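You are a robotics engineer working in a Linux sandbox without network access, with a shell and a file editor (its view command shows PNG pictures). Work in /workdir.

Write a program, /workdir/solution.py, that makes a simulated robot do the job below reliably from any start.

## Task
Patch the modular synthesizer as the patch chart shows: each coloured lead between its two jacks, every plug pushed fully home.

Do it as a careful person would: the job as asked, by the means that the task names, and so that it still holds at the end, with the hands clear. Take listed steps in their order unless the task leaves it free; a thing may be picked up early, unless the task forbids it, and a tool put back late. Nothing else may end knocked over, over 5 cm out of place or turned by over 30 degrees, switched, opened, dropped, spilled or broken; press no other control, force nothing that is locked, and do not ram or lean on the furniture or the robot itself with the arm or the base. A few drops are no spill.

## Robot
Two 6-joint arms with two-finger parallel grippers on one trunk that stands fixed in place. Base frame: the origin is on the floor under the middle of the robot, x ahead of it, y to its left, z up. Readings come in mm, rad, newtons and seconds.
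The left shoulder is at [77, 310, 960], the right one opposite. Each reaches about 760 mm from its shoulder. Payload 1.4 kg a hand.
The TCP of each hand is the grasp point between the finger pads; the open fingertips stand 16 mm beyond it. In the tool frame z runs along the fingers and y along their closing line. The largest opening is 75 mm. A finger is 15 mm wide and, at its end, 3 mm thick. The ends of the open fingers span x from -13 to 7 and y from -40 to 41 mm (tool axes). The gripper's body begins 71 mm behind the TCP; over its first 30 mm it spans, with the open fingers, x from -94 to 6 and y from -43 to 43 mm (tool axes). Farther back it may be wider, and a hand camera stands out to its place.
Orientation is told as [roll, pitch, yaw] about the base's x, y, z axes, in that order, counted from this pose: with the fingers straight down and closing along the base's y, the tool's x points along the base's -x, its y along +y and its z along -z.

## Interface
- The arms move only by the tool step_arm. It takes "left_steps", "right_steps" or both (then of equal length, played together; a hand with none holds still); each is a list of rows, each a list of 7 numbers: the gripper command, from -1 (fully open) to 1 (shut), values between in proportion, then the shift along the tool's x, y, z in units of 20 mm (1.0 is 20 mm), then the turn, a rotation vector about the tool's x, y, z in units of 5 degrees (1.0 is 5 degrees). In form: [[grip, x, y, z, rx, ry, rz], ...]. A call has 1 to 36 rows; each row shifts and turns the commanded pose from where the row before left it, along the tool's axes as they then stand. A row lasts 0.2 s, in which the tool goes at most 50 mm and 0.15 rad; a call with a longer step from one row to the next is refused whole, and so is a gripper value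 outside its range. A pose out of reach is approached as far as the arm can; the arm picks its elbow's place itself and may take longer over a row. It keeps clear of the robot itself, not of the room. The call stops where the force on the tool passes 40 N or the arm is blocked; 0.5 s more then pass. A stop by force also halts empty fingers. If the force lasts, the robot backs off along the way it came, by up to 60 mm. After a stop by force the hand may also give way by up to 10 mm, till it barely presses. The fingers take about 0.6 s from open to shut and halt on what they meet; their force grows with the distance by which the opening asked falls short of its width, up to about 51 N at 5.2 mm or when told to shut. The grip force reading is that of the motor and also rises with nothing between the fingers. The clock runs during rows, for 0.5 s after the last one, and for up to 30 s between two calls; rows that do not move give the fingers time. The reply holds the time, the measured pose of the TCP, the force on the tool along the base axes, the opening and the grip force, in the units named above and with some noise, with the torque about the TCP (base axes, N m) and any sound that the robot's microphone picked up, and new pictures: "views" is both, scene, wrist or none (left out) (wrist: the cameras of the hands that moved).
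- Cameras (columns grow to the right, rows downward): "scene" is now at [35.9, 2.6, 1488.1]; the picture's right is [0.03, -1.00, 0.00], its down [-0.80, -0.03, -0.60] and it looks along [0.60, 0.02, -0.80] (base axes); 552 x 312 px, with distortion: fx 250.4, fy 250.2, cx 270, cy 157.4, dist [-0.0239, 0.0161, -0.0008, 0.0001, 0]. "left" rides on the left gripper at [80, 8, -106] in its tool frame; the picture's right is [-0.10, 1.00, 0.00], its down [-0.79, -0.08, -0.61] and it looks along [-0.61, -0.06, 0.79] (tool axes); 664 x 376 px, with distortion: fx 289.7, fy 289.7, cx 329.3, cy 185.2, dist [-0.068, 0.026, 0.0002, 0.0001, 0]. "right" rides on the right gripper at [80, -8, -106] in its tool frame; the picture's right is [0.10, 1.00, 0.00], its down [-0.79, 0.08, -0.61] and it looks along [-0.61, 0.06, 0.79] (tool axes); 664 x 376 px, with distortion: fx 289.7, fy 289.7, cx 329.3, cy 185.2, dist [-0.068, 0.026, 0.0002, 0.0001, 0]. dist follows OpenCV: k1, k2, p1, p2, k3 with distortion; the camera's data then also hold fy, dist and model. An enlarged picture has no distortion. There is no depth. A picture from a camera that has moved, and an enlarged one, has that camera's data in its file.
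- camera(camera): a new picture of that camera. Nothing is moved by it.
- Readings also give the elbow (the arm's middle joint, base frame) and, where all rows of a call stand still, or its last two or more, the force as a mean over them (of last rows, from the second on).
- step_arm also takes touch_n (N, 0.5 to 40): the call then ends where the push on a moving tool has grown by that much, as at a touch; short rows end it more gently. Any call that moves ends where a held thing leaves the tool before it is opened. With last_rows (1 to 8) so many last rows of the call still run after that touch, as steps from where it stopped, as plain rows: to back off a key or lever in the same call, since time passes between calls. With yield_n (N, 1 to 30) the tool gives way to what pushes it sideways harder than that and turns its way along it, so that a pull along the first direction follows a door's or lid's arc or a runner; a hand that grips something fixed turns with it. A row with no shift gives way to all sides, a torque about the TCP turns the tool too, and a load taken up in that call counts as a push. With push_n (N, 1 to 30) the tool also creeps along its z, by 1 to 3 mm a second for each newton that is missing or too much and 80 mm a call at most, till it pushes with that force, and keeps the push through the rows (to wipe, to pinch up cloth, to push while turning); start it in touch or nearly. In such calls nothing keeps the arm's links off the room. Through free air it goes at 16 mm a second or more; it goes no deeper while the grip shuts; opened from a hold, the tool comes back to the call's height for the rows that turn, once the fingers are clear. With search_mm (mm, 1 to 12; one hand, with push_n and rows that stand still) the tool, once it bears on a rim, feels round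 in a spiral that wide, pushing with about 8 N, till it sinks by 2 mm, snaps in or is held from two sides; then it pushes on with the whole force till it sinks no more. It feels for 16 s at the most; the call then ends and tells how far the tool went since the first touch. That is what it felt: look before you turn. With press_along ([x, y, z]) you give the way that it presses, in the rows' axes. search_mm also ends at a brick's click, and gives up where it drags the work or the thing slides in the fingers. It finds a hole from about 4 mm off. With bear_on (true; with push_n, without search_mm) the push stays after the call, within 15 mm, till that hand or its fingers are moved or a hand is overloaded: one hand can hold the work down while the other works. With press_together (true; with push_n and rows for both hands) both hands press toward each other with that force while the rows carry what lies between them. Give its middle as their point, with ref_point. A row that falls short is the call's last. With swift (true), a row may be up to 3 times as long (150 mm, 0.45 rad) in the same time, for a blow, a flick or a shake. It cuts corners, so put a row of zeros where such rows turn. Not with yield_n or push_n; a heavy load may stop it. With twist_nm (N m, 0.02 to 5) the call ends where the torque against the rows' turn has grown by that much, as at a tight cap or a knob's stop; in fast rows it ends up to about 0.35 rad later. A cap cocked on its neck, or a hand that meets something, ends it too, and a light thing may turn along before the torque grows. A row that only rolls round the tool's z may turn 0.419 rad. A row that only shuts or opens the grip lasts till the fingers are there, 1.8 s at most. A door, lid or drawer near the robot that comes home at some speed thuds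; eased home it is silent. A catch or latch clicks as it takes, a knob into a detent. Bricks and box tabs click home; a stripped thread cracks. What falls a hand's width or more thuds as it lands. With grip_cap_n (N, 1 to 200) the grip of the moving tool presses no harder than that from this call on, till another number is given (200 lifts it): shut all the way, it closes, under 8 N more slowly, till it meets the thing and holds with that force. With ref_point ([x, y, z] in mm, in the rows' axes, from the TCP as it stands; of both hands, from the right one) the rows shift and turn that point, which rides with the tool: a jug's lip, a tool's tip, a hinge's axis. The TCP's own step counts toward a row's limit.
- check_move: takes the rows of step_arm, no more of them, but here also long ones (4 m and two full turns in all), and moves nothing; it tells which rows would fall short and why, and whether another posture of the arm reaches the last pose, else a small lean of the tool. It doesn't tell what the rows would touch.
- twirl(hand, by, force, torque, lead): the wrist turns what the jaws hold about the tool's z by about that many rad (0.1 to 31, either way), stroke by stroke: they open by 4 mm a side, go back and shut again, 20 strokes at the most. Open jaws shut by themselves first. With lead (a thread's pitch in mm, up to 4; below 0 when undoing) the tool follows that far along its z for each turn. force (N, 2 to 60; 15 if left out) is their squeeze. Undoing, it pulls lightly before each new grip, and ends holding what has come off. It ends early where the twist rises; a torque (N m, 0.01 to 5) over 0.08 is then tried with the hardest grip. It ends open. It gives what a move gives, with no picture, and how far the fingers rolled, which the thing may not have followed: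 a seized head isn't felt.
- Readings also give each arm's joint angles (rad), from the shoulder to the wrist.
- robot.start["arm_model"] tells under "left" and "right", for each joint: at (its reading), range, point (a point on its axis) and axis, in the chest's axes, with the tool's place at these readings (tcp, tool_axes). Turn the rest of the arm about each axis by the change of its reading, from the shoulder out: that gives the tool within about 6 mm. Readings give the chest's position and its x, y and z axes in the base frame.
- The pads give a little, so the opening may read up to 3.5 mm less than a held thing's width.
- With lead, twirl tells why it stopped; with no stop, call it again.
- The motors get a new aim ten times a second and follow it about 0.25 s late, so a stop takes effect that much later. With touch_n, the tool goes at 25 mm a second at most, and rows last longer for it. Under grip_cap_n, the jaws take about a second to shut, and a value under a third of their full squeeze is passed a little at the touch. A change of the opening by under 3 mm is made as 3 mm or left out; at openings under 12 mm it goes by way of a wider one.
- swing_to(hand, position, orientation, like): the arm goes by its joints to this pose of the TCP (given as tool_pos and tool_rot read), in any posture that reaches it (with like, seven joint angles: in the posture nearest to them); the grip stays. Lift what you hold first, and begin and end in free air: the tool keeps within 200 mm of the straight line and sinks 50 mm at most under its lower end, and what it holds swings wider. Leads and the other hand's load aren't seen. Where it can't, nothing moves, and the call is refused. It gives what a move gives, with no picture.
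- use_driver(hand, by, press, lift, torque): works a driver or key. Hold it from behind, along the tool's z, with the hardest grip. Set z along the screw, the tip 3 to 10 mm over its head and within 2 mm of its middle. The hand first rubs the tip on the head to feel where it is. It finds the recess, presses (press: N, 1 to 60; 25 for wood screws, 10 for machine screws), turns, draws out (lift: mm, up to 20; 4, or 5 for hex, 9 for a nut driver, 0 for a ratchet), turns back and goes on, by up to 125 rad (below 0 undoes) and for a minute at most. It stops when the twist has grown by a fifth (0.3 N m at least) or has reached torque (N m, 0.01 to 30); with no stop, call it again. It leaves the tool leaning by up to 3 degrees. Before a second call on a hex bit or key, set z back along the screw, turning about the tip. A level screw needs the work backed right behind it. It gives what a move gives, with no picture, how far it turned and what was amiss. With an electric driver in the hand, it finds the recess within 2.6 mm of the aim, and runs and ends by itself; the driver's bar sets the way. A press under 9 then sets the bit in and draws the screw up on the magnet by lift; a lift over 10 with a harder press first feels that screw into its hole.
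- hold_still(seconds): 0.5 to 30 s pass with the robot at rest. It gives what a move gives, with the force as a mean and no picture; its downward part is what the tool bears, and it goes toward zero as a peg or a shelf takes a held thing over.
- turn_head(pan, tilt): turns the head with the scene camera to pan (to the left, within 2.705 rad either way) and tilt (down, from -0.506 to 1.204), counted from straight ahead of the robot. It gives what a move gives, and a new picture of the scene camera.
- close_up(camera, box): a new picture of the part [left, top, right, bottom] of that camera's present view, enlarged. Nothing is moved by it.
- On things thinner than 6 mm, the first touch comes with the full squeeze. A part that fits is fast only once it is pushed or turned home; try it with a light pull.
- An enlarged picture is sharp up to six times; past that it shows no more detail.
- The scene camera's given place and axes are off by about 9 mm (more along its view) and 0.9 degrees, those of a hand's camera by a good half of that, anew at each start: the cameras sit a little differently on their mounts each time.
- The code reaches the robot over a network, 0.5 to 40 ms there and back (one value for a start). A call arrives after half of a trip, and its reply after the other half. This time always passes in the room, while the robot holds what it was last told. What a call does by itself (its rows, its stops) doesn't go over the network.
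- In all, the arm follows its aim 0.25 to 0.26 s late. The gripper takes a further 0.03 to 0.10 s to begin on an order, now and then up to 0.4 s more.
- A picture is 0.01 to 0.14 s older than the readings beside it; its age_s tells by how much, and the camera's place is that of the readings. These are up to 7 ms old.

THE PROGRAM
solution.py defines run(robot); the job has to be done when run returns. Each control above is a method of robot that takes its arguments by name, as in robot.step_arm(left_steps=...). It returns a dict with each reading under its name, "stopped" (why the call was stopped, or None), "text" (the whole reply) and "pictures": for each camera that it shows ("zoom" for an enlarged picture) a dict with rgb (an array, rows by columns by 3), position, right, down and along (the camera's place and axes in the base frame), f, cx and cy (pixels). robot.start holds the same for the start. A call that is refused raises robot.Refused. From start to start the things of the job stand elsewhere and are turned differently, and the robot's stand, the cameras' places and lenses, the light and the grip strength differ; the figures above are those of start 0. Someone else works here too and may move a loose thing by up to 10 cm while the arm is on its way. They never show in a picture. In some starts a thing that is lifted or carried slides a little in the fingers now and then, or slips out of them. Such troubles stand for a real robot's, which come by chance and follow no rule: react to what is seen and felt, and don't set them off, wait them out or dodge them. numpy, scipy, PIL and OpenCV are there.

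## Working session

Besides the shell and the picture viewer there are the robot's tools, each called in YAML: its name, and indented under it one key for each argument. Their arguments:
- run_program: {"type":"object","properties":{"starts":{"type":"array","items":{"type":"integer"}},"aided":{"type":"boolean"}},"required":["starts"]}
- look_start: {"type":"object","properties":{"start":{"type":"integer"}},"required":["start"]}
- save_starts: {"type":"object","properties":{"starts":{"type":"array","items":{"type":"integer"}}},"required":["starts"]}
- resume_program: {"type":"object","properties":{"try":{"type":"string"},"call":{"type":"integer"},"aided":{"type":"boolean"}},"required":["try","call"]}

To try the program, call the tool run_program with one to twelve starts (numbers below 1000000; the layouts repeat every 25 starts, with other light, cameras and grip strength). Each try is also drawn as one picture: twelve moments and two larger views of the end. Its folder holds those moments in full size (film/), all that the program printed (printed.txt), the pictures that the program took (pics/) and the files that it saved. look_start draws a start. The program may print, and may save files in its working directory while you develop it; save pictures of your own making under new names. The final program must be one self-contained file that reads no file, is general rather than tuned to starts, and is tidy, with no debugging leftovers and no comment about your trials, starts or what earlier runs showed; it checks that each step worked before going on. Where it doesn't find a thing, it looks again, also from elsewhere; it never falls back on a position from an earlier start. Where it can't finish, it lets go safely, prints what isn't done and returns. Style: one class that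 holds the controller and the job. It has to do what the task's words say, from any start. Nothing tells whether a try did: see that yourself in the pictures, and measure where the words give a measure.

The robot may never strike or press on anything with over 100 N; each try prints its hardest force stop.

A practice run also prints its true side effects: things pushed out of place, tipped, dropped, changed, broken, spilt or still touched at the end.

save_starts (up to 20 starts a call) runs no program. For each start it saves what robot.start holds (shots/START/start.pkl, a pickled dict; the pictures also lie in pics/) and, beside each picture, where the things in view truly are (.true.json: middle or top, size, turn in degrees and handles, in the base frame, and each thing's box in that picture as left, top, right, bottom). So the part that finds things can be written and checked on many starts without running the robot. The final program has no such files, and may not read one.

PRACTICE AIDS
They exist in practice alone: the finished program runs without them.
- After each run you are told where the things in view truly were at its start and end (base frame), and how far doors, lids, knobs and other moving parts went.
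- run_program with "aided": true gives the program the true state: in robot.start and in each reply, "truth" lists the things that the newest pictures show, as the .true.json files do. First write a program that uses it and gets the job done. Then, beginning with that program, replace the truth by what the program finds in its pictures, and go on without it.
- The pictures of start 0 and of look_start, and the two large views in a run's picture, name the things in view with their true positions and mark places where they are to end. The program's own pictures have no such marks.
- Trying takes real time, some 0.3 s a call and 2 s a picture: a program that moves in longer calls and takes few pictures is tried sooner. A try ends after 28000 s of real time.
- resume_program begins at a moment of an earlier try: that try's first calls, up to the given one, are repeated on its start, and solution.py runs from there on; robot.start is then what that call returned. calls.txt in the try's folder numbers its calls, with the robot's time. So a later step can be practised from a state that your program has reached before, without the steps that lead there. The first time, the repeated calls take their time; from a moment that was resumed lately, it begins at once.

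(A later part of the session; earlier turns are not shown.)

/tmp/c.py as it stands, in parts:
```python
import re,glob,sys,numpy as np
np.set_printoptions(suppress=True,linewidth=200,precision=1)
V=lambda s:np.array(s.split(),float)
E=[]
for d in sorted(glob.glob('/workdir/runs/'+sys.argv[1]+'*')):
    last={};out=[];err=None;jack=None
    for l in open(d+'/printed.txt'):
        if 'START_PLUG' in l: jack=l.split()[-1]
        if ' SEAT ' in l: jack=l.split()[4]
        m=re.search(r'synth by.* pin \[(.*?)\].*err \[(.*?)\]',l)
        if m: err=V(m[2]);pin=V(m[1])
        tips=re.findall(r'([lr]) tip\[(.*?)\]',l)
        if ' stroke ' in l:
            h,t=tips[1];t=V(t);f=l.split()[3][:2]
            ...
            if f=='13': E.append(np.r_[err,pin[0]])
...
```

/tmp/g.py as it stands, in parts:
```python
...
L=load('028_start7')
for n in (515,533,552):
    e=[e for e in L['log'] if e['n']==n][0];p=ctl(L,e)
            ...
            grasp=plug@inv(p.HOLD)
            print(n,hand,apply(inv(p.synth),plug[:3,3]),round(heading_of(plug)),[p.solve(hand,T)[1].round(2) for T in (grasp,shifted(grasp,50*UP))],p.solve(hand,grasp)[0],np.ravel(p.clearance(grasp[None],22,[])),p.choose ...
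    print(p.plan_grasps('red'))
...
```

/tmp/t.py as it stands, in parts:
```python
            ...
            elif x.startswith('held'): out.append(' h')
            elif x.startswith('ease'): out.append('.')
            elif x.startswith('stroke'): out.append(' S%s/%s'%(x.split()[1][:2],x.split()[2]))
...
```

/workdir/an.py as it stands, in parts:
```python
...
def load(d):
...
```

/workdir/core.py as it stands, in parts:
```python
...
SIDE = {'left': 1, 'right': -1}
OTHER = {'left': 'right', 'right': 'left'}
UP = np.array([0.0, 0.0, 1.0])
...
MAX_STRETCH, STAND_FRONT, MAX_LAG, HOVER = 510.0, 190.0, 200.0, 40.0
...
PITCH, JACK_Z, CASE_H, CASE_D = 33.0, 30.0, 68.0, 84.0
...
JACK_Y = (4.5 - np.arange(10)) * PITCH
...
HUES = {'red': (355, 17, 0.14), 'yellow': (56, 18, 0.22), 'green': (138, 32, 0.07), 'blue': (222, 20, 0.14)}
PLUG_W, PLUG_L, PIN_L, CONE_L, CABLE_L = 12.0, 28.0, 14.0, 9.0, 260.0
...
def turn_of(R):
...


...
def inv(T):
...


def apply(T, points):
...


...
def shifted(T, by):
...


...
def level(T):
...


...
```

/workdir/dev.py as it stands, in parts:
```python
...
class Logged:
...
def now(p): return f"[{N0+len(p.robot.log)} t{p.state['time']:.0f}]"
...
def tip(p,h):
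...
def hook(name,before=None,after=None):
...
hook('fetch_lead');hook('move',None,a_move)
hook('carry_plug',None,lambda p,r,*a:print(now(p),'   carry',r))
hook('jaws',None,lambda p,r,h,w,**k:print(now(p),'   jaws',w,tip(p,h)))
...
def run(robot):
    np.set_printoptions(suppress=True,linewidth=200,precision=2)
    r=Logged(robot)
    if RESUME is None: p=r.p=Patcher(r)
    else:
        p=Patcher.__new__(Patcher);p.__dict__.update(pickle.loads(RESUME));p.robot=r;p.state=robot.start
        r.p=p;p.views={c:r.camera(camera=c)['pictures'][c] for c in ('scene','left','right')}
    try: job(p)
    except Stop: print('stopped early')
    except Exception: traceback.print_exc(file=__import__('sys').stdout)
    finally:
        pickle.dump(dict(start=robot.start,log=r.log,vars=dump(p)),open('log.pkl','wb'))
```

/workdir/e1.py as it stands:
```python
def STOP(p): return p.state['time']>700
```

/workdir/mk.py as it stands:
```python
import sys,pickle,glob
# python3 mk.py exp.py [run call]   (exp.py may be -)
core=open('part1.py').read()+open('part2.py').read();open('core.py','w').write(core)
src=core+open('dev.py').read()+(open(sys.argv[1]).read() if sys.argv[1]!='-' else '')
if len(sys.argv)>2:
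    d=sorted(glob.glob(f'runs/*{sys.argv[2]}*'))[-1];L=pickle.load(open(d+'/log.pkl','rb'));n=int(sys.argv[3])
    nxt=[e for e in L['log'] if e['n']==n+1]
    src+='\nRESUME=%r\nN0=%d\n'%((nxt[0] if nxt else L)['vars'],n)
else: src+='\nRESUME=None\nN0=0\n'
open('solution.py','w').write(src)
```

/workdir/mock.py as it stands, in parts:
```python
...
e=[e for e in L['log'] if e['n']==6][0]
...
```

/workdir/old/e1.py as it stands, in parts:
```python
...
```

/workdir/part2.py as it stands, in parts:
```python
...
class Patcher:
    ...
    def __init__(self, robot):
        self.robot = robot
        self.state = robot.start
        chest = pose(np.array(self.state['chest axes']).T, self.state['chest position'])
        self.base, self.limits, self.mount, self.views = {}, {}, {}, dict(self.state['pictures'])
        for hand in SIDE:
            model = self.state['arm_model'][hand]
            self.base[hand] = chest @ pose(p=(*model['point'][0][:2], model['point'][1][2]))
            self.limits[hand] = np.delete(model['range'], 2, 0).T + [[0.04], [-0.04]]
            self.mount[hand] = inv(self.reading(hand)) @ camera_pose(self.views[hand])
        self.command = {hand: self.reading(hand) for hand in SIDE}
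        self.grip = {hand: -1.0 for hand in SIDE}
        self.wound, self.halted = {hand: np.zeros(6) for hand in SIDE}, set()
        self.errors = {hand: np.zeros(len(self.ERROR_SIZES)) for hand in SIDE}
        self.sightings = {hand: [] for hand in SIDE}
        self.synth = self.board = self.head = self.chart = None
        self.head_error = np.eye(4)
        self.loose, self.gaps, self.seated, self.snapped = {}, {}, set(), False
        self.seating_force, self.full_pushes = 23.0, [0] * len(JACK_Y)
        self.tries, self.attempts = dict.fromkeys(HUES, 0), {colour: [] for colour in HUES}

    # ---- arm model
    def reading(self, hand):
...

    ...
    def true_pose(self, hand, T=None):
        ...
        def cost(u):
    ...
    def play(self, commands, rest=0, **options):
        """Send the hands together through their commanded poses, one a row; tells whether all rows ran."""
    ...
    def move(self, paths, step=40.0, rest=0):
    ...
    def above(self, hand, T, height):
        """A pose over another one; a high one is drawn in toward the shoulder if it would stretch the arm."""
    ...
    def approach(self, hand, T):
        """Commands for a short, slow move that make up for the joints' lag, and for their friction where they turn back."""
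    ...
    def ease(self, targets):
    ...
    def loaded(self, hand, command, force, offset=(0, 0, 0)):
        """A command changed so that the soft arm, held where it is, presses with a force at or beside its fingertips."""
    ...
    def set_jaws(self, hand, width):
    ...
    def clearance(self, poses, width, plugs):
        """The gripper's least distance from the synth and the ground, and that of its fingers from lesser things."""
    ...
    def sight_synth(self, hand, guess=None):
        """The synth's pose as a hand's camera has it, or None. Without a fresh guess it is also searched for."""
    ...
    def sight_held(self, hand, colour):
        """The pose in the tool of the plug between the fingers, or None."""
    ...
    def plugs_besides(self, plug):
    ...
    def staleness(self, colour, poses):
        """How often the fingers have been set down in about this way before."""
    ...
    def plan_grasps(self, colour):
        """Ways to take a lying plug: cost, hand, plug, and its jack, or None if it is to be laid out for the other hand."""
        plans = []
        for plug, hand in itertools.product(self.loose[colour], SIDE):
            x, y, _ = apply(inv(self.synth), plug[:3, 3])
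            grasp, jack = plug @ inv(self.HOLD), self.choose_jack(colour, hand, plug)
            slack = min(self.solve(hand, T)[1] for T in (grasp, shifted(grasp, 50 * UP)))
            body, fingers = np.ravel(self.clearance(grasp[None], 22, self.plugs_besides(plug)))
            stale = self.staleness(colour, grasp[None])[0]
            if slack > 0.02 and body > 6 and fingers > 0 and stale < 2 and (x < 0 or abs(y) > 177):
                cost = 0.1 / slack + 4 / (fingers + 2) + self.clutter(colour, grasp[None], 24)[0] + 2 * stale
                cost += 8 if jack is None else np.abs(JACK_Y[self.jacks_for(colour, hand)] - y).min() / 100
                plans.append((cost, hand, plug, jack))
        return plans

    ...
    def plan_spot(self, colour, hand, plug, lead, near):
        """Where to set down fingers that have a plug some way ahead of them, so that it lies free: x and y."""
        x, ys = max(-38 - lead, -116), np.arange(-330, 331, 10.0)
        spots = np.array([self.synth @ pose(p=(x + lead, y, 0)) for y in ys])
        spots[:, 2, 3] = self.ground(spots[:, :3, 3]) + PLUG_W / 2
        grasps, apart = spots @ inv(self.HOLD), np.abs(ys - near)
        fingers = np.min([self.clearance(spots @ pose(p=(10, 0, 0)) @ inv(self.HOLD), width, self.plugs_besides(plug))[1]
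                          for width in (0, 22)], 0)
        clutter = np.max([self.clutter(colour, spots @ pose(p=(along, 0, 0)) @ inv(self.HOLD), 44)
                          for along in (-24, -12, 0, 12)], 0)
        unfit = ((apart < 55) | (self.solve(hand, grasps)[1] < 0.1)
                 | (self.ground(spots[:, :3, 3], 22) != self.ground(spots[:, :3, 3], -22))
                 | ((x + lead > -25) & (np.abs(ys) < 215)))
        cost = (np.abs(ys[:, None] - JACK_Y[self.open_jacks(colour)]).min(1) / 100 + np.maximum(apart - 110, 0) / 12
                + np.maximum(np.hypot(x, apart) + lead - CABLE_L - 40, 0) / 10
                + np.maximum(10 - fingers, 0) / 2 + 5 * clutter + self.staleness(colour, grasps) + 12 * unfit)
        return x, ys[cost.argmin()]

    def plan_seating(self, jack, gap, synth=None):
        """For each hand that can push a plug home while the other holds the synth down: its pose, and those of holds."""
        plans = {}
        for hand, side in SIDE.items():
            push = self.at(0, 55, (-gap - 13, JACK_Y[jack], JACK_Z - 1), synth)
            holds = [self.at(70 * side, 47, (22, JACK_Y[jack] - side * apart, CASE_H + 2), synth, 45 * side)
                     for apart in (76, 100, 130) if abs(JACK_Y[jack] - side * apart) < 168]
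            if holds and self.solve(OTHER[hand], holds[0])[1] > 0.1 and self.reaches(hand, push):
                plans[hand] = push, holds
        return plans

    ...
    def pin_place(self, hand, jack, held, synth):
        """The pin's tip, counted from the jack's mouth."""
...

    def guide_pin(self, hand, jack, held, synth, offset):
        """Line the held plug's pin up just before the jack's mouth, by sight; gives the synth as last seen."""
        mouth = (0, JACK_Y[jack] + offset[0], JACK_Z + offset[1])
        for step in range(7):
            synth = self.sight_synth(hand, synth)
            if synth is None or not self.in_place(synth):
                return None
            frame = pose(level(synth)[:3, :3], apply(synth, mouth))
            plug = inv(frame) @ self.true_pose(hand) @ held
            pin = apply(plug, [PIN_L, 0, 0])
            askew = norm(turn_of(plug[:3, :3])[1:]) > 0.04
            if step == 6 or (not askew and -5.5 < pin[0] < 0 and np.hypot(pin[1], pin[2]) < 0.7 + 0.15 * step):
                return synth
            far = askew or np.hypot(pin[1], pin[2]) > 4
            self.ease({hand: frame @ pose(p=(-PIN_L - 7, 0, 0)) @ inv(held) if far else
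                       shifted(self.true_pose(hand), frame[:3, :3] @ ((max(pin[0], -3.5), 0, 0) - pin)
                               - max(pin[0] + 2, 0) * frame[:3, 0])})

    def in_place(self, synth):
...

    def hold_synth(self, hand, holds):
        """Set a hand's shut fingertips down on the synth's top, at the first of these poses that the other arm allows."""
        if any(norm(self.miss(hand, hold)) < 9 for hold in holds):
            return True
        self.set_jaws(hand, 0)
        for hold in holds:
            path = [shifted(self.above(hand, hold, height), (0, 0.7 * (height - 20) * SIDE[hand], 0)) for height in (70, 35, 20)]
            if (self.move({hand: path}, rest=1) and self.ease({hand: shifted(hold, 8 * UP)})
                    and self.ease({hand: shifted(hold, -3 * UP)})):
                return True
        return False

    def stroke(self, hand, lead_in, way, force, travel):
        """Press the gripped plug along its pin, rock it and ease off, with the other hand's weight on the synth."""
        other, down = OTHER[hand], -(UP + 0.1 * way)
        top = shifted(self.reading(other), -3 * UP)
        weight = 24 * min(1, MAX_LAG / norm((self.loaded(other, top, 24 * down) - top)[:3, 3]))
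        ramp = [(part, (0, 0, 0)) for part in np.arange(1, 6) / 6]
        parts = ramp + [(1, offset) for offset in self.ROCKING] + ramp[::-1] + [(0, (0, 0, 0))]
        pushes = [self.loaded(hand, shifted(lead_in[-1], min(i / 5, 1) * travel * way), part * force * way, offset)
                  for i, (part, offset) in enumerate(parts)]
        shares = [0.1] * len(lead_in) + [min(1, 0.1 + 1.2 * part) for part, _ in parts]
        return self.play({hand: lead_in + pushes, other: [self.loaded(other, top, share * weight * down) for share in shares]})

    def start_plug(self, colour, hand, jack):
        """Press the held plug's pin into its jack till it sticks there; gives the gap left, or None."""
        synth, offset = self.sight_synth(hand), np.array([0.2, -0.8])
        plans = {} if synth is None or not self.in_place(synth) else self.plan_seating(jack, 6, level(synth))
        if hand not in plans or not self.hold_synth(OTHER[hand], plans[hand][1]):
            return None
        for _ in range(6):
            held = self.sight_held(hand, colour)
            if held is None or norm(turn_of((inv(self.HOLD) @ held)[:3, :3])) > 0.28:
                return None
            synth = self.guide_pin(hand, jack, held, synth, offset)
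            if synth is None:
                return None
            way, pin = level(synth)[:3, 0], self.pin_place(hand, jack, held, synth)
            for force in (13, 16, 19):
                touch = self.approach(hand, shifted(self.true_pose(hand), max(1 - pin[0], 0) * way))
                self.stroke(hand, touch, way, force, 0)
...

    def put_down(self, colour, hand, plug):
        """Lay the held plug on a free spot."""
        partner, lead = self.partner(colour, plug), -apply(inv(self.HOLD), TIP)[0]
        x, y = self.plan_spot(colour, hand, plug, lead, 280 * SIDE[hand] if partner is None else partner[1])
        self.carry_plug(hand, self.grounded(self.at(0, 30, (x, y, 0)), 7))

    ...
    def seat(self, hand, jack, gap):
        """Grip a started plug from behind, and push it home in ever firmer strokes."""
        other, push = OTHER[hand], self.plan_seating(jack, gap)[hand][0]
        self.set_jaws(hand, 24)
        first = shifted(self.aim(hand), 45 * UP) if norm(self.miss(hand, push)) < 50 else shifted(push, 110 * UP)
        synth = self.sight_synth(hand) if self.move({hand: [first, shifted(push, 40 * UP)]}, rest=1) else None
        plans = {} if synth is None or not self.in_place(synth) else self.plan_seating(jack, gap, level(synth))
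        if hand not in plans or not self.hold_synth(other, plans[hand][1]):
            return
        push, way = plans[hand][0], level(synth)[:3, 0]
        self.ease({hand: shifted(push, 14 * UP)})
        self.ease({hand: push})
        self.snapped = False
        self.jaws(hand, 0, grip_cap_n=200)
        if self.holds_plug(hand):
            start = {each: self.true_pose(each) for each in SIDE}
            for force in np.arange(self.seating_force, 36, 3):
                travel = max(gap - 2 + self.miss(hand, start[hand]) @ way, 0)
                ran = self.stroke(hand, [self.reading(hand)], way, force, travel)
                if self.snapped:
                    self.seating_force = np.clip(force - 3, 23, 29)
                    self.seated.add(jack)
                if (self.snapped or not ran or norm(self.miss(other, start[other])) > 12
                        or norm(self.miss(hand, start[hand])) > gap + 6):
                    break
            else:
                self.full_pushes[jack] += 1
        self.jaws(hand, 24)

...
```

```bash
cd /workdir; python3 - <<'E'
s=open('part2.py').read()
def rep(a,b,n=1):
    global s
    assert s.count(a)==n,(a,s.count(a))
    s=s.replace(a,b)
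# holder
a=s.index("    def hold_synth(");b=s.index("    def put_down(")
s=s[:a]+'''    def hold_synth(self, hand, holds):
        """Have a hand's shut fingertips stand on the synth's top, at the first of these poses that the other arm allows."""
        self.set_jaws(hand, 0)
        for hold in sorted(holds, key=lambda hold: norm(self.miss(hand, hold)) > 15):
            miss = self.miss(hand, hold)
            if max(norm(miss[:2]), abs(miss[2])) < 7:
                return True
            path = [shifted(self.true_pose(hand), (miss[2] + 14) * UP)] if miss[2] > -14 else []
            path += [shifted(self.above(hand, hold, height), (0, 0.7 * (height - 20) * SIDE[hand], 0))
                     for height in (70, 35, 20) if norm(miss) > height - 5]
            if (self.move({hand: path or [shifted(hold, 14 * UP)]}, rest=1) and self.ease({hand: shifted(hold, 8 * UP)})
                    and self.ease({hand: shifted(hold, -3 * UP)})):
                return True
        return False

    def stroke(self, hand, start, way, force, travel):
        """Press the gripped plug along its pin, rock it and ease off, with the other hand's weight on the synth."""
        other = OTHER[hand]
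        top = shifted(self.reading(other), -3 * UP)
        weight = 24 * min(1, MAX_LAG / norm((self.loaded(other, top, -24 * UP) - top)[:3, 3]))
        ramp = [(part, (0, 0, 0)) for part in np.arange(6) / 6]
        parts = ramp + [(1, offset) for offset in self.ROCKING] + ramp[::-1]
        return self.play({hand: [self.loaded(hand, shifted(start, min(i / 6, 1) * travel * way), part * force * way, offset)
                                 for i, (part, offset) in enumerate(parts)],
                          other: [self.loaded(other, top, -min(1, 0.1 + 1.2 * part) * weight * UP) for part, _ in parts]})

    def feel_for_jack(self, hand, R, gap):
        """Touch the panel with the pin, and let it slide down in a zigzag, so that it drops into the jack below."""
        touch = self.approach(hand, shifted(self.true_pose(hand), max(gap + 1, 0) * R[:, 0]))
        beyond = shifted(touch[-1], 3 * R[:, 0])
        forces = [(3, (-1) ** (i // 2), -down) for i, down in enumerate(np.linspace(1, 5, 14))] + [(3, 0, 0)]
        self.play({hand: touch + [beyond] + [self.loaded(hand, beyond, R @ force) for force in forces] + [beyond]})

    def start_plug(self, colour, hand, jack):
        """Press the held plug's pin into its jack till it sticks there; gives the gap left, or None."""
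        synth = self.sight_synth(hand)
        plans = {} if synth is None or not self.in_place(synth) else self.plan_seating(jack, 6, level(synth))
        for aside in (0.4, 0.4, 2, -1.2, 0.4, 2, -1.2):
            if hand not in plans or not self.hold_synth(OTHER[hand], plans[hand][1]):
                return None
            held = self.sight_held(hand, colour)
            if held is None or norm(turn_of((inv(self.HOLD) @ held)[:3, :3])) > 0.28:
                return None
            synth = self.guide_pin(hand, (0, JACK_Y[jack] + aside, JACK_Z + 3), held, synth)
            if synth is None:
                return None
            R = level(synth)[:3, :3]
            self.feel_for_jack(hand, R, -self.pin_place(hand, jack, held, synth)[0])
            for force in (13, 18, None):
                seen = self.sight_synth(hand, synth)
                synth = synth if seen is None else seen
                pin = self.pin_place(hand, jack, held, synth)
                if force != 13 and pin[0] > 5.5:
                    self.move({hand: [self.true_pose(hand)]})
                    return max(PIN_L - pin[0], 0)
                if force is None or norm(pin[1:]) > 2.5 or not self.hold_synth(OTHER[hand], plans[hand][1]):
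                    break
                self.stroke(hand, self.command[hand], R[:, 0], force, 0)
            self.ease({hand: shifted(self.true_pose(hand), -9 * R[:, 0])})
        return None

'''+s[b:]
rep('''    def guide_pin(self, hand, jack, held, synth, offset):
        """Line the held plug's pin up just before the jack's mouth, by sight; gives the synth as last seen."""
        mouth = (0, JACK_Y[jack] + offset[0], JACK_Z + offset[1])
''','''    def guide_pin(self, hand, point, held, synth):
        """Line the held plug's pin up just before a point of the panel, by sight; gives the synth as last seen."""
''')
rep("apply(synth, mouth))","apply(synth, point))")
rep("np.hypot(pin[1], pin[2]) < 0.7 + 0.15 * step","np.hypot(pin[1], pin[2] / 2) < 0.8 + 0.15 * step")
rep('''        push, way = plans[hand][0], level(synth)[:3, 0]
''','''        (push, holds), way = plans[hand], level(synth)[:3, 0]
''')
rep('''            start = {each: self.true_pose(each) for each in SIDE}
            for force in np.arange(self.seating_force, 36, 3):
                travel = max(gap - 2 + self.miss(hand, start[hand]) @ way, 0)
                ran = self.stroke(hand, [self.reading(hand)], way, force, travel)
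''','''            start = self.true_pose(hand)
            for force in np.arange(self.seating_force, 36, 3):
                travel = max(gap - 2 + self.miss(hand, start) @ way, 0)
                ran = self.hold_synth(other, holds) and self.stroke(hand, self.reading(hand), way, force, travel)
''')
rep('''                if (self.snapped or not ran or norm(self.miss(other, start[other])) > 12
                        or norm(self.miss(hand, start[hand])) > gap + 6):
''','''                if self.snapped or not ran or norm(self.miss(hand, start)) > gap + 6:
''')
rep("(22, JACK_Y[jack] - side * apart","(25, JACK_Y[jack] - side * apart")
rep('''            body, fingers = np.ravel(self.clearance(grasp[None], 22, self.plugs_besides(plug)))
''','''            body, fingers = np.ravel(self.clearance(shifted(grasp, 3 * UP)[None], 22, self.plugs_besides(plug)))
''')
rep("slack > 0.02 and body > 6 and fingers > 0","slack > 0.02 and body > 8 and fingers > 0")
rep('''                + np.maximum(10 - fingers, 0) / 2 + 5 * clutter + self.staleness(colour, grasps) + 12 * unfit)
        return x, ys[cost.argmin()]
''','''                + np.maximum(10 - fingers, 0) / 2 + 5 * clutter + 12 * unfit
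                + 3 * sum(np.abs(ys - y) < 35 for y in self.spots[colour]))
        self.spots[colour].append(ys[cost.argmin()])
        return x, self.spots[colour][-1]
''')
rep('''        self.tries, self.attempts = dict.fromkeys(HUES, 0), {colour: [] for colour in HUES}
''','''        self.tries = dict.fromkeys(HUES, 0)
        self.attempts, self.spots = {colour: [] for colour in HUES}, {colour: [] for colour in HUES}
''')
open('part2.py','w').write(s)
E
python3 mk.py e1.py; sed -i 's/for n in (515,533,552):/for n in (515,533):/; s/grasp\[None\],22/shifted(grasp,3*UP)[None],22/' /tmp/g.py; python3 /tmp/g.py | cut -c1-200 | head -8
```

```text
515 left [-54.93 236.86  -7.  ] 60 [np.float64(0.23), np.float64(0.23)] [0.71 0.73 1.75 0.7  2.11 1.79] [35.51 29.91] 5 [0.]
515 right [-54.93 236.86  -7.  ] 60 [np.float64(1.14), np.float64(1.07)] [ 0.87  0.83  1.62  0.14  1.45 -0.09] [35.51 29.91] 5 [0.]
[(np.float64(3.0960516577941966), 'left', array([[  0.5 ,  -0.87,   0.  , 385.59],
       [  0.87,   0.5 ,   0.  , 125.39],
       [  0.  ,   0.  ,   1.  , 757.13],
       [  0.  ,   0.  ,   0.  ,   1.  ]]), 5), (np.float64(2.7521399723791085), 'right', array([[  0.5 ,  -0.87,   0.  , 385.59],
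       [  0.87,   0.5 ,   0.  , 125.39],
       [  0.  ,   0.  ,   1.  , 757.13],
```

```bash
cd /workdir; python3 - <<'E'
s=open('part2.py').read()
def rep(a,b,n=1):
    global s
    assert s.count(a)==n,(a,s.count(a))
    s=s.replace(a,b)
rep('''            path = [shifted(self.true_pose(hand), (miss[2] + 14) * UP)] if miss[2] > -14 else []
''','''            path = [shifted(self.true_pose(hand), max(miss[2] + 14, 0) * UP)]
''')
rep("{hand: path or [shifted(hold, 14 * UP)]}","{hand: path}")
a=s.index("            R = level(synth)[:3, :3]\n            self.feel_for");b=s.index("            self.ease({hand: shifted(self.true_pose(hand), -9")
s=s[:a]+'''            R = level(synth)[:3, :3]
            self.feel_for_jack(hand, R, -self.pin_place(hand, jack, held, synth)[0])
            pin = self.sight_pin(hand, jack, held, synth)
            for force in (13, 18):
                if norm(pin[1:]) < 2.5 and self.hold_synth(OTHER[hand], plans[hand][1]):
                    self.stroke(hand, self.command[hand], R[:, 0], force, 0)
                    pin = self.sight_pin(hand, jack, held, synth)
                    if pin[0] > 5.5:
                        self.move({hand: [self.true_pose(hand)]})
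                        return max(PIN_L - pin[0], 0)
'''+s[b:]
rep('''    def guide_pin(''','''    def sight_pin(self, hand, jack, held, synth):
        seen = self.sight_synth(hand, synth)
        return self.pin_place(hand, jack, held, synth if seen is None else seen)

    def guide_pin(''')
open('part2.py','w').write(s)
s=open('dev.py').read()
rep("hook('carry_plug'","hook('feel_for_jack',None,lambda p,r,h,*a:print(now(p),'   feel',tip(p,h)))\nhook('carry_plug'")
open('dev.py','w').write(s)
s=open('/tmp/t.py').read()
rep("            elif x.startswith('ease')","            elif x.startswith('feel'): out.append(' F')\n            elif x.startswith('ease')")
open('/tmp/t.py','w').write(s)
E
python3 mk.py e1.py; for s in 1 6 21; do python3 mock.py 007_start$s | grep "!!!\|Error\|^{\|Trace" | head -5; done; python3 - <<'E'
import pickle
L=pickle.load(open('/workdir/runs/028_start7/log.pkl','rb'))
print(sorted({len(e['kw']['left_steps']) for e in L['log'] if e['tag']=='stroke'}))
E
```

```text
!!!!! in synth right -1.987709955941611
!!!!! in synth right -2.7580015978479366
!!!!! in synth right -3.3590535826419767
!!!!! in synth left -1.245291202193016
{2: 0, 1: 0, 7: 0, 4: 0, 0: 0, 5: 0, 8: 0, 6: 0} {0, 1, 2, 4, 5, 6, 7, 8} 432.2999999999987 267
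!!!!! in synth right -3.0802453557251113
!!!!! in synth right -3.4321640397407123
!!!!! in synth left -0.6064559820981845
!!!!! in synth right -3.6373831761874413
!!!!! in synth right -0.7871189287007496
!!!!! in synth left -3.508372766295878
!!!!! in synth left -1.3864816120644434
!!!!! in synth left -3.4447520709753405
!!!!! in synth left -2.9178459532938774
{7: 0, 4: 0, 8: 0, 6: 0, 0: 0, 5: 0, 1: 0} {0, 1, 4, 5, 6, 7, 8} 394.3999999999992 236
[17]
```

```bash
cd /workdir; python3 mock.py 007_start21 | grep "LAY\|TAKE\|Error\|^{\|spot\|PUT" | cut -c1-150 | tail -8; cp part2.py /tmp/new2.py; cp old/part2_028.py part2.py; cp dev.py /tmp/dev_new.py; sed -i '/feel_for_jack/d' dev.py; python3 mk.py e1.py;  python3 mock.py 007_start21 | grep "^{"; cp /tmp/new2.py part2.py; cp /tmp/dev_new.py dev.py; python3 mk.py e1.py
```

```text
[137 t222] LAY_LEAD red right [202.0, 24.0, -1.0, 60.0, 48.0] 54 77.0 0
[141 t230]   spot (-115.0, np.float64(150.0))
[147 t248] TAKE_PLUG red left [-34.0, 150.0, 18.0, 7.0, 180.0]
[171 t287] TAKE_PLUG red left [-49.0, 85.0, 18.0, -16.0, 180.0]
[199 t333] LAY_LEAD yellow left [201.0, 156.0, -1.0, -36.0, 48.0] 42 77.0 0
[203 t340]   spot (-115.0, np.float64(180.0))
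[208 t353] TAKE_PLUG yellow left [-39.0, 240.0, 9.0, -16.0, 180.0]
{7: 0, 4: 0, 8: 0, 6: 0, 0: 0, 5: 0, 1: 0} {0, 1, 4, 5, 6, 7, 8} 394.3999999999992 236
{7: 0, 4: 0, 8: 0, 6: 0, 0: 0, 5: 0, 1: 0} {0, 1, 4, 5, 6, 7, 8} 372.4999999999991 233
```

```bash
cd /workdir; python3 - <<'E'
s=open('dev.py').read()
s=s.replace("    r=Logged(robot)\n","    import sys;out=sys.stdout;sys.stdout=open('dev.txt','w');r=Logged(robot)\n")
s=s.replace("open('log.pkl','wb'))","open('log.pkl','wb'));sys.stdout.close();sys.stdout=out\n        print('seated',p.seated,[l[:80] for l in open('dev.txt') if l.startswith(('Not done','Traceback','stopped early'))])")
open('dev.py','w').write(s)
for f in ('/tmp/t.py','/tmp/c.py'):
    s=open(f).read().replace("open(d+'/printed.txt')","open((glob.glob(d+'/**/dev.txt',recursive=True)+[d+'/printed.txt'])[0])");open(f,'w').write(s)
E
tail -14 dev.py; echo 'def STOP(p): return p.state["time"]>900' > e1.py; python3 mk.py e1.py; cp /tmp/t.py /tmp/c.py /tmp/hh.py old/
```

```text
    else: p.patch()
def run(robot):
    np.set_printoptions(suppress=True,linewidth=200,precision=2)
    import sys;out=sys.stdout;sys.stdout=open('dev.txt','w');r=Logged(robot)
    if RESUME is None: p=r.p=Patcher(r)
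    else:
        p=Patcher.__new__(Patcher);p.__dict__.update(pickle.loads(RESUME));p.robot=r;p.state=robot.start
        r.p=p;p.views={c:r.camera(camera=c)['pictures'][c] for c in ('scene','left','right')}
    try: job(p)
    except Stop: print('stopped early')
    except Exception: traceback.print_exc(file=__import__('sys').stdout)
    finally:
        pickle.dump(dict(start=robot.start,log=r.log,vars=dump(p)),open('log.pkl','wb'));sys.stdout.close();sys.stdout=out
        print('seated',p.seated,[l[:80] for l in open('dev.txt') if l.startswith(('Not done','Traceback','stopped early'))])
```

run_program:
  starts: [7,31,9,11,14,18,22,24,57,81,110,146]
  aided: true

```text
start 7: the program ran to its end; ended at 468 s after 329 calls; force stops 0; side effects: none; picture: runs/030_start7/film.png
truly, at the start (base frame, mm): red patch lead middle [625.0, -75.0, 752.0]; patch plug middle [710.0, -53.0, 755.0], turned -90.0 degrees; patch plug middle [710.0, -97.0, 755.0], turned -90.0 degrees; yellow patch lead middle [625.0, 15.0, 752.0]; patch plug middle [710.0, 37.0, 755.0], turned -90.0 degrees; patch plug middle [710.0, -7.0, 755.0], turned -90.0 degrees; green patch lead middle [625.0, -255.0, 752.0]; patch plug middle [710.0, -233.0, 755.0], turned -90.0 degrees; patch plug middle [710.0, -277.0, 755.0], turned -90.0 degrees; blue patch lead middle [625.0, -165.0, 752.0]; patch plug middle [710.0, -143.0, 755.0], turned -90.0 degrees; patch plug middle [710.0, -187.0, 755.0], turned -90.0 degrees; modular synthesizer middle [492.0, -120.0, 791.0], turned -90.0 degrees; synthesizer work board middle [535.0, -120.0, 744.0], turned -90.0 degrees
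truly, at the end (base frame, mm): red patch lead middle [366.0, -55.0, 778.0]; patch plug middle [438.0, -136.0, 783.0], turned 85.0 degrees; patch plug middle [438.0, 29.0, 783.0], turned 91.0 degrees; yellow patch lead middle [353.0, -21.0, 782.0]; patch plug middle [438.0, -37.0, 783.0], turned 90.0 degrees; patch plug middle [438.0, -4.0, 783.0], turned 90.0 degrees; green patch lead middle [366.0, -152.0, 772.0]; patch plug middle [438.0, -104.0, 783.0], turned 91.0 degrees; patch plug middle [438.0, -202.0, 783.0], turned 89.0 degrees; blue patch lead middle [359.0, -203.0, 778.0]; patch plug middle [437.0, -169.0, 783.0], turned 91.0 degrees; patch plug middle [437.0, -235.0, 783.0], turned 89.0 degrees; modular synthesizer middle [492.0, -120.0, 791.0], turned -90.0 degrees
seated {0, 1, 2, 4, 5, 6, 7, 8} []

start 31: the program ran to its end; ended at 501 s after 338 calls; force stops 1, the hardest at 40 N; side effects: none; picture: runs/030_start31/film.png
truly, at the start (base frame, mm): red patch lead middle [625.0, 125.0, 752.0]; patch plug middle [710.0, 147.0, 755.0], turned -90.0 degrees; patch plug middle [710.0, 103.0, 755.0], turned -90.0 degrees; yellow patch lead middle [625.0, 215.0, 752.0]; patch plug middle [710.0, 237.0, 755.0], turned -90.0 degrees; patch plug middle [710.0, 193.0, 755.0], turned -90.0 degrees; green patch lead middle [625.0, -55.0, 752.0]; patch plug middle [710.0, -33.0, 755.0], turned -90.0 degrees; patch plug middle [710.0, -77.0, 755.0], turned -90.0 degrees; blue patch lead middle [625.0, 35.0, 752.0]; patch plug middle [710.0, 57.0, 755.0], turned -90.0 degrees; patch plug middle [710.0, 13.0, 755.0], turned -90.0 degrees; modular synthesizer middle [492.0, 80.0, 791.0], turned -90.0 degrees; synthesizer work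 board middle [535.0, 80.0, 744.0], turned -90.0 degrees
truly, at the end (base frame, mm): red patch lead middle [373.0, 147.0, 782.0]; patch plug middle [438.0, 229.0, 783.0], turned 91.0 degrees; patch plug middle [439.0, 64.0, 783.0], turned 89.0 degrees; yellow patch lead middle [356.0, 181.0, 766.0]; patch plug middle [439.0, 196.0, 783.0], turned -90.0 degrees; patch plug middle [439.0, 163.0, 783.0], turned -90.0 degrees; green patch lead middle [365.0, 48.0, 784.0]; patch plug middle [439.0, 97.0, 783.0], turned 91.0 degrees; patch plug middle [439.0, -2.0, 783.0], turned 89.0 degrees; blue patch lead middle [354.0, -2.0, 777.0]; patch plug middle [439.0, -35.0, 783.0], turned 90.0 degrees; patch plug middle [438.0, 31.0, 783.0], turned 90.0 degrees; modular synthesizer middle [493.0, 80.0, 791.0], turned -90.0 degrees
seated {0, 1, 2, 4, 5, 6, 7, 8} []

start 9: the program ran to its end; ended at 539 s after 372 calls; force stops 0; side effects: none; picture: runs/030_start9/film.png
truly, at the start (base frame, mm): red patch lead middle [625.0, 25.0, 752.0]; patch plug middle [710.0, 47.0, 755.0], turned -90.0 degrees; patch plug middle [710.0, 3.0, 755.0], turned -90.0 degrees; yellow patch lead middle [625.0, 115.0, 752.0]; patch plug middle [710.0, 137.0, 755.0], turned -90.0 degrees; patch plug middle [710.0, 93.0, 755.0], turned -90.0 degrees; green patch lead middle [625.0, -155.0, 752.0]; patch plug middle [710.0, -133.0, 755.0], turned -90.0 degrees; patch plug middle [710.0, -177.0, 755.0], turned -90.0 degrees; blue patch lead middle [625.0, -65.0, 752.0]; patch plug middle [710.0, -43.0, 755.0], turned -90.0 degrees; patch plug middle [710.0, -87.0, 755.0], turned -90.0 degrees; modular synthesizer middle [492.0, -20.0, 791.0], turned -90.0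 degrees; synthesizer work board middle [535.0, -20.0, 744.0], turned -90.0 degrees
truly, at the end (base frame, mm): red patch lead middle [364.0, 45.0, 783.0]; patch plug middle [438.0, -37.0, 783.0], turned 90.0 degrees; patch plug middle [438.0, 128.0, 783.0], turned 91.0 degrees; yellow patch lead middle [353.0, 77.0, 777.0]; patch plug middle [438.0, 62.0, 783.0], turned 90.0 degrees; patch plug middle [438.0, 95.0, 783.0], turned 90.0 degrees; green patch lead middle [366.0, -52.0, 774.0]; patch plug middle [438.0, -4.0, 783.0], turned 91.0 degrees; patch plug middle [438.0, -103.0, 783.0], turned 89.0 degrees; blue patch lead middle [360.0, -103.0, 778.0]; patch plug middle [438.0, -70.0, 783.0], turned 91.0 degrees; patch plug middle [438.0, -136.0, 783.0], turned 89.0 degrees
seated {0, 1, 2, 4, 5, 6, 7, 8} []

start 11: the program ran to its end; ended at 457 s after 326 calls; force stops 0; side effects: none; picture: runs/030_start11/film.png
truly, at the start (base frame, mm): red patch lead middle [625.0, 25.0, 752.0]; patch plug middle [710.0, 47.0, 755.0], turned -90.0 degrees; patch plug middle [710.0, 3.0, 755.0], turned -90.0 degrees; yellow patch lead middle [625.0, 115.0, 752.0]; patch plug middle [710.0, 137.0, 755.0], turned -90.0 degrees; patch plug middle [710.0, 93.0, 755.0], turned -90.0 degrees; green patch lead middle [625.0, -155.0, 752.0]; patch plug middle [710.0, -133.0, 755.0], turned -90.0 degrees; patch plug middle [710.0, -177.0, 755.0], turned -90.0 degrees; blue patch lead middle [625.0, -65.0, 752.0]; patch plug middle [710.0, -43.0, 755.0], turned -90.0 degrees; patch plug middle [710.0, -87.0, 755.0], turned -90.0 degrees; modular synthesizer middle [492.0, -20.0, 791.0], turned -90.0 degrees; synthesizer work board middle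 [535.0, -20.0, 744.0], turned -90.0 degrees
truly, at the end (base frame, mm): red patch lead middle [372.0, 45.0, 786.0]; patch plug middle [438.0, 128.0, 783.0], turned 91.0 degrees; patch plug middle [438.0, -37.0, 783.0], turned 90.0 degrees; yellow patch lead middle [354.0, 75.0, 775.0]; patch plug middle [438.0, 62.0, 783.0], turned 90.0 degrees; patch plug middle [438.0, 95.0, 783.0], turned 90.0 degrees; green patch lead middle [365.0, -52.0, 776.0]; patch plug middle [438.0, -4.0, 783.0], turned 91.0 degrees; patch plug middle [438.0, -102.0, 783.0], turned 89.0 degrees; blue patch lead middle [360.0, -103.0, 778.0]; patch plug middle [438.0, -70.0, 783.0], turned 91.0 degrees; patch plug middle [438.0, -135.0, 783.0], turned 89.0 degrees
seated {0, 1, 2, 4, 5, 6, 7, 8} []

start 14: the program ran to its end; ended at 351 s after 252 calls; force stops 0; side effects: none; picture: runs/030_start14/film.png
truly, at the start (base frame, mm): red patch lead middle [625.0, 25.0, 752.0]; patch plug middle [710.0, 47.0, 755.0], turned -90.0 degrees; patch plug middle [710.0, 3.0, 755.0], turned -90.0 degrees; yellow patch lead middle [625.0, 115.0, 752.0]; patch plug middle [710.0, 137.0, 755.0], turned -90.0 degrees; green patch lead middle [625.0, -155.0, 752.0]; patch plug middle [710.0, -133.0, 755.0], turned -90.0 degrees; patch plug middle [710.0, -177.0, 755.0], turned -90.0 degrees; blue patch lead middle [625.0, -65.0, 752.0]; patch plug middle [710.0, -43.0, 755.0], turned -90.0 degrees; patch plug middle [710.0, -87.0, 755.0], turned -90.0 degrees; modular synthesizer middle [492.0, -20.0, 791.0], turned -90.0 degrees; synthesizer work board middle [535.0, -20.0, 744.0], turned -90.0 degrees
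truly, at the end (base frame, mm): red patch lead middle [373.0, 44.0, 781.0]; patch plug middle [438.0, 128.0, 783.0], turned 91.0 degrees; patch plug middle [439.0, -37.0, 783.0], turned 90.0 degrees; yellow patch lead middle [625.0, 116.0, 752.0]; patch plug middle [711.0, 137.0, 755.0], turned -90.0 degrees; patch plug middle [710.0, 93.0, 755.0], turned -90.0 degrees; green patch lead middle [366.0, -53.0, 774.0]; patch plug middle [438.0, -4.0, 783.0], turned 91.0 degrees; patch plug middle [439.0, -103.0, 783.0], turned 89.0 degrees; blue patch lead middle [360.0, -104.0, 778.0]; patch plug middle [438.0, -70.0, 783.0], turned 91.0 degrees; patch plug middle [439.0, -136.0, 783.0], turned 89.0 degrees
seated {0, 4, 5, 6, 7, 8} ['Not done: the yellow plug is not home in jack 2 from the left\n', 'Not done: the yellow plug is not home in jack 3 from the left\n']

start 18: the program ran to its end; ended at 473 s after 329 calls; force stops 0; side effects: none; picture: runs/030_start18/film.png
truly, at the start (base frame, mm): red patch lead middle [625.0, 25.0, 752.0]; patch plug middle [710.0, 47.0, 755.0], turned -90.0 degrees; patch plug middle [710.0, 3.0, 755.0], turned -90.0 degrees; yellow patch lead middle [625.0, 115.0, 752.0]; patch plug middle [710.0, 137.0, 755.0], turned -90.0 degrees; patch plug middle [710.0, 93.0, 755.0], turned -90.0 degrees; green patch lead middle [625.0, -155.0, 752.0]; patch plug middle [710.0, -133.0, 755.0], turned -90.0 degrees; patch plug middle [710.0, -177.0, 755.0], turned -90.0 degrees; blue patch lead middle [625.0, -65.0, 752.0]; patch plug middle [710.0, -43.0, 755.0], turned -90.0 degrees; patch plug middle [710.0, -87.0, 755.0], turned -90.0 degrees; modular synthesizer middle [492.0, -20.0, 791.0], turned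 -90.0 degrees; synthesizer work board middle [535.0, -20.0, 744.0], turned -90.0 degrees
truly, at the end (base frame, mm): red patch lead middle [373.0, 43.0, 786.0]; patch plug middle [438.0, 127.0, 783.0], turned 92.0 degrees; patch plug middle [441.0, -38.0, 783.0], turned 91.0 degrees; yellow patch lead middle [355.0, 72.0, 775.0]; patch plug middle [439.0, 61.0, 783.0], turned 91.0 degrees; patch plug middle [439.0, 94.0, 783.0], turned 91.0 degrees; green patch lead middle [369.0, -55.0, 775.0]; patch plug middle [441.0, -5.0, 783.0], turned 92.0 degrees; patch plug middle [442.0, -103.0, 783.0], turned 90.0 degrees; blue patch lead middle [365.0, -106.0, 778.0]; patch plug middle [442.0, -71.0, 783.0], turned 92.0 degrees; patch plug middle [443.0, -136.0, 783.0], turned 90.0 degrees
seated {0, 1, 2, 4, 5, 6, 7, 8} []

start 22: the program ran to its end; ended at 472 s after 332 calls; force stops 0; side effects: none; picture: runs/030_start22/film.png
truly, at the start (base frame, mm): red patch lead middle [625.0, 25.0, 752.0]; patch plug middle [710.0, 47.0, 755.0], turned -90.0 degrees; patch plug middle [710.0, 3.0, 755.0], turned -90.0 degrees; yellow patch lead middle [625.0, 115.0, 752.0]; patch plug middle [710.0, 137.0, 755.0], turned -90.0 degrees; patch plug middle [710.0, 93.0, 755.0], turned -90.0 degrees; green patch lead middle [625.0, -155.0, 752.0]; patch plug middle [710.0, -133.0, 755.0], turned -90.0 degrees; patch plug middle [710.0, -177.0, 755.0], turned -90.0 degrees; blue patch lead middle [625.0, -65.0, 752.0]; patch plug middle [710.0, -43.0, 755.0], turned -90.0 degrees; patch plug middle [710.0, -87.0, 755.0], turned -90.0 degrees; modular synthesizer middle [492.0, -20.0, 791.0], turned -90.0 degrees; synthesizer work board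 middle [535.0, -20.0, 744.0], turned -90.0 degrees
truly, at the end (base frame, mm): red patch lead middle [373.0, 46.0, 784.0]; patch plug middle [439.0, 128.0, 783.0], turned 91.0 degrees; patch plug middle [439.0, -36.0, 783.0], turned 89.0 degrees; yellow patch lead middle [355.0, 77.0, 770.0]; patch plug middle [439.0, 95.0, 783.0], turned -90.0 degrees; patch plug middle [439.0, 62.0, 783.0], turned -90.0 degrees; green patch lead middle [366.0, -52.0, 775.0]; patch plug middle [439.0, -4.0, 783.0], turned 91.0 degrees; patch plug middle [438.0, -102.0, 783.0], turned 89.0 degrees; blue patch lead middle [361.0, -102.0, 778.0]; patch plug middle [439.0, -70.0, 783.0], turned 90.0 degrees; patch plug middle [438.0, -135.0, 783.0], turned 89.0 degrees
seated {0, 1, 2, 4, 5, 6, 7, 8} []

start 24: the program ran to its end; ended at 474 s after 329 calls; force stops 0; side effects: none; picture: runs/030_start24/film.png
truly, at the start (base frame, mm): red patch lead middle [625.0, 25.0, 752.0]; patch plug middle [710.0, 47.0, 755.0], turned -90.0 degrees; patch plug middle [710.0, 3.0, 755.0], turned -90.0 degrees; yellow patch lead middle [625.0, 115.0, 752.0]; patch plug middle [710.0, 137.0, 755.0], turned -90.0 degrees; patch plug middle [710.0, 93.0, 755.0], turned -90.0 degrees; green patch lead middle [625.0, -155.0, 752.0]; patch plug middle [710.0, -133.0, 755.0], turned -90.0 degrees; patch plug middle [710.0, -177.0, 755.0], turned -90.0 degrees; blue patch lead middle [625.0, -65.0, 752.0]; patch plug middle [710.0, -43.0, 755.0], turned -90.0 degrees; patch plug middle [710.0, -87.0, 755.0], turned -90.0 degrees; modular synthesizer middle [492.0, -20.0, 791.0], turned -90.0 degrees; synthesizer work board middle [535.0, -20.0, 744.0], turned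 -90.0 degrees
truly, at the end (base frame, mm): red patch lead middle [372.0, 46.0, 784.0]; patch plug middle [438.0, 128.0, 783.0], turned 91.0 degrees; patch plug middle [438.0, -36.0, 783.0], turned 89.0 degrees; yellow patch lead middle [354.0, 76.0, 769.0]; patch plug middle [438.0, 96.0, 783.0], turned -90.0 degrees; patch plug middle [438.0, 62.0, 783.0], turned -90.0 degrees; green patch lead middle [365.0, -52.0, 775.0]; patch plug middle [438.0, -4.0, 783.0], turned 91.0 degrees; patch plug middle [438.0, -102.0, 783.0], turned 89.0 degrees; blue patch lead middle [360.0, -102.0, 778.0]; patch plug middle [438.0, -69.0, 783.0], turned 90.0 degrees; patch plug middle [438.0, -135.0, 783.0], turned 89.0 degrees
seated {0, 1, 2, 4, 5, 6, 7, 8} []

start 57: the program ran to its end; ended at 457 s after 328 calls; force stops 0; side effects: none; picture: runs/030_start57/film.png
truly, at the start (base frame, mm): red patch lead middle [625.0, -75.0, 752.0]; patch plug middle [710.0, -53.0, 755.0], turned -90.0 degrees; patch plug middle [710.0, -97.0, 755.0], turned -90.0 degrees; yellow patch lead middle [625.0, 15.0, 752.0]; patch plug middle [710.0, 37.0, 755.0], turned -90.0 degrees; patch plug middle [710.0, -7.0, 755.0], turned -90.0 degrees; green patch lead middle [625.0, -255.0, 752.0]; patch plug middle [710.0, -233.0, 755.0], turned -90.0 degrees; patch plug middle [710.0, -277.0, 755.0], turned -90.0 degrees; blue patch lead middle [625.0, -165.0, 752.0]; patch plug middle [710.0, -143.0, 755.0], turned -90.0 degrees; patch plug middle [710.0, -187.0, 755.0], turned -90.0 degrees; modular synthesizer middle [492.0, -120.0, 791.0], turned -90.0 degrees; synthesizer work board middle [535.0, -120.0, 744.0], turned -90.0 degrees
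truly, at the end (base frame, mm): red patch lead middle [380.0, -55.0, 780.0]; patch plug middle [439.0, -136.0, 783.0], turned -91.0 degrees; patch plug middle [439.0, 28.0, 783.0], turned -89.0 degrees; yellow patch lead middle [353.0, -21.0, 780.0]; patch plug middle [438.0, -37.0, 783.0], turned 90.0 degrees; patch plug middle [439.0, -4.0, 783.0], turned 90.0 degrees; green patch lead middle [367.0, -152.0, 771.0]; patch plug middle [439.0, -103.0, 783.0], turned 90.0 degrees; patch plug middle [438.0, -202.0, 783.0], turned 89.0 degrees; blue patch lead middle [360.0, -203.0, 778.0]; patch plug middle [438.0, -170.0, 783.0], turned 91.0 degrees; patch plug middle [438.0, -235.0, 783.0], turned 89.0 degrees; modular synthesizer middle [493.0, -120.0, 791.0], turned -90.0 degrees; synthesizer work board middle [536.0, -120.0, 744.0], turned -90.0 degrees
seated {0, 1, 2, 4, 5, 6, 7, 8} []

start 81: the program ran to its end; ended at 393 s after 280 calls; force stops 1, the hardest at 40 N; side effects: none; picture: runs/030_start81/film.png
truly, at the start (base frame, mm): red patch lead middle [625.0, 125.0, 752.0]; patch plug middle [710.0, 147.0, 755.0], turned -90.0 degrees; patch plug middle [710.0, 103.0, 755.0], turned -90.0 degrees; yellow patch lead middle [625.0, 215.0, 752.0]; patch plug middle [710.0, 237.0, 755.0], turned -90.0 degrees; patch plug middle [710.0, 193.0, 755.0], turned -90.0 degrees; green patch lead middle [625.0, -55.0, 752.0]; patch plug middle [710.0, -77.0, 755.0], turned -90.0 degrees; blue patch lead middle [625.0, 35.0, 752.0]; patch plug middle [710.0, 57.0, 755.0], turned -90.0 degrees; patch plug middle [710.0, 13.0, 755.0], turned -90.0 degrees; modular synthesizer middle [492.0, 80.0, 791.0], turned -90.0 degrees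; synthesizer work board middle [535.0, 80.0, 744.0], turned -90.0 degrees
truly, at the end (base frame, mm): red patch lead middle [381.0, 150.0, 776.0]; patch plug middle [447.0, 230.0, 783.0], turned 89.0 degrees; patch plug middle [442.0, 66.0, 783.0], turned 87.0 degrees; yellow patch lead middle [625.0, 217.0, 752.0]; patch plug middle [711.0, 237.0, 755.0], turned -91.0 degrees; patch plug middle [711.0, 193.0, 755.0], turned -91.0 degrees; green patch lead middle [368.0, 53.0, 779.0]; patch plug middle [443.0, 99.0, 783.0], turned 89.0 degrees; patch plug middle [440.0, 0.0, 783.0], turned 87.0 degrees; blue patch lead middle [363.0, 4.0, 772.0]; patch plug middle [438.0, -33.0, 783.0], turned -93.0 degrees; patch plug middle [441.0, 33.0, 783.0], turned -91.0 degrees
seated {0, 4, 5, 6, 7, 8} ['Not done: the yellow plug is not home in jack 2 from the left\n', 'Not done: the yellow plug is not home in jack 3 from the left\n']

start 110: the program ran to its end; ended at 464 s after 330 calls; force stops 0; side effects: none; picture: runs/030_start110/film.png
truly, at the start (base frame, mm): red patch lead middle [625.0, 75.0, 752.0]; patch plug middle [710.0, 97.0, 755.0], turned -90.0 degrees; patch plug middle [710.0, 53.0, 755.0], turned -90.0 degrees; yellow patch lead middle [625.0, 165.0, 752.0]; patch plug middle [710.0, 187.0, 755.0], turned -90.0 degrees; patch plug middle [710.0, 143.0, 755.0], turned -90.0 degrees; green patch lead middle [625.0, -105.0, 752.0]; patch plug middle [710.0, -83.0, 755.0], turned -90.0 degrees; patch plug middle [710.0, -127.0, 755.0], turned -90.0 degrees; blue patch lead middle [625.0, -15.0, 752.0]; patch plug middle [710.0, 7.0, 755.0], turned -90.0 degrees; patch plug middle [710.0, -37.0, 755.0], turned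 -90.0 degrees; modular synthesizer middle [492.0, 30.0, 791.0], turned -90.0 degrees; synthesizer work board middle [535.0, 30.0, 744.0], turned -90.0 degrees
truly, at the end (base frame, mm): red patch lead middle [372.0, 96.0, 786.0]; patch plug middle [438.0, 178.0, 783.0], turned 91.0 degrees; patch plug middle [438.0, 13.0, 783.0], turned 89.0 degrees; yellow patch lead middle [354.0, 125.0, 775.0]; patch plug middle [438.0, 112.0, 783.0], turned 90.0 degrees; patch plug middle [438.0, 145.0, 783.0], turned 90.0 degrees; green patch lead middle [365.0, -2.0, 775.0]; patch plug middle [438.0, 46.0, 783.0], turned 91.0 degrees; patch plug middle [438.0, -52.0, 783.0], turned 89.0 degrees; blue patch lead middle [360.0, -52.0, 778.0]; patch plug middle [438.0, -20.0, 783.0], turned 90.0 degrees; patch plug middle [437.0, -86.0, 783.0], turned 89.0 degrees
seated {0, 1, 2, 4, 5, 6, 7, 8} []

start 146: the program ran to its end; ended at 537 s after 370 calls; force stops 0; side effects: none; picture: runs/030_start146/film.png
truly, at the start (base frame, mm): red patch lead middle [625.0, -75.0, 752.0]; patch plug middle [710.0, -53.0, 755.0], turned -90.0 degrees; patch plug middle [710.0, -97.0, 755.0], turned -90.0 degrees; yellow patch lead middle [625.0, 15.0, 752.0]; patch plug middle [710.0, 37.0, 755.0], turned -90.0 degrees; patch plug middle [710.0, -7.0, 755.0], turned -90.0 degrees; green patch lead middle [625.0, -255.0, 752.0]; patch plug middle [710.0, -233.0, 755.0], turned -90.0 degrees; patch plug middle [710.0, -277.0, 755.0], turned -90.0 degrees; blue patch lead middle [625.0, -165.0, 752.0]; patch plug middle [710.0, -143.0, 755.0], turned -90.0 degrees; patch plug middle [710.0, -187.0, 755.0], turned -90.0 degrees; modular synthesizer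 middle [492.0, -120.0, 791.0], turned -90.0 degrees; synthesizer work board middle [535.0, -120.0, 744.0], turned -90.0 degrees
truly, at the end (base frame, mm): red patch lead middle [382.0, -59.0, 780.0]; patch plug middle [443.0, -138.0, 783.0], turned -89.0 degrees; patch plug middle [439.0, 26.0, 783.0], turned -87.0 degrees; yellow patch lead middle [355.0, -26.0, 781.0]; patch plug middle [440.0, -40.0, 783.0], turned 92.0 degrees; patch plug middle [440.0, -7.0, 783.0], turned 91.0 degrees; green patch lead middle [372.0, -157.0, 771.0]; patch plug middle [442.0, -106.0, 783.0], turned 92.0 degrees; patch plug middle [445.0, -204.0, 783.0], turned 91.0 degrees; blue patch lead middle [367.0, -207.0, 779.0]; patch plug middle [444.0, -172.0, 783.0], turned 92.0 degrees; patch plug middle [446.0, -237.0, 783.0], turned 91.0 degrees; modular synthesizer middle [497.0, -121.0, 791.0], turned -88.0 degrees
seated {0, 1, 2, 4, 5, 6, 7, 8} []
```

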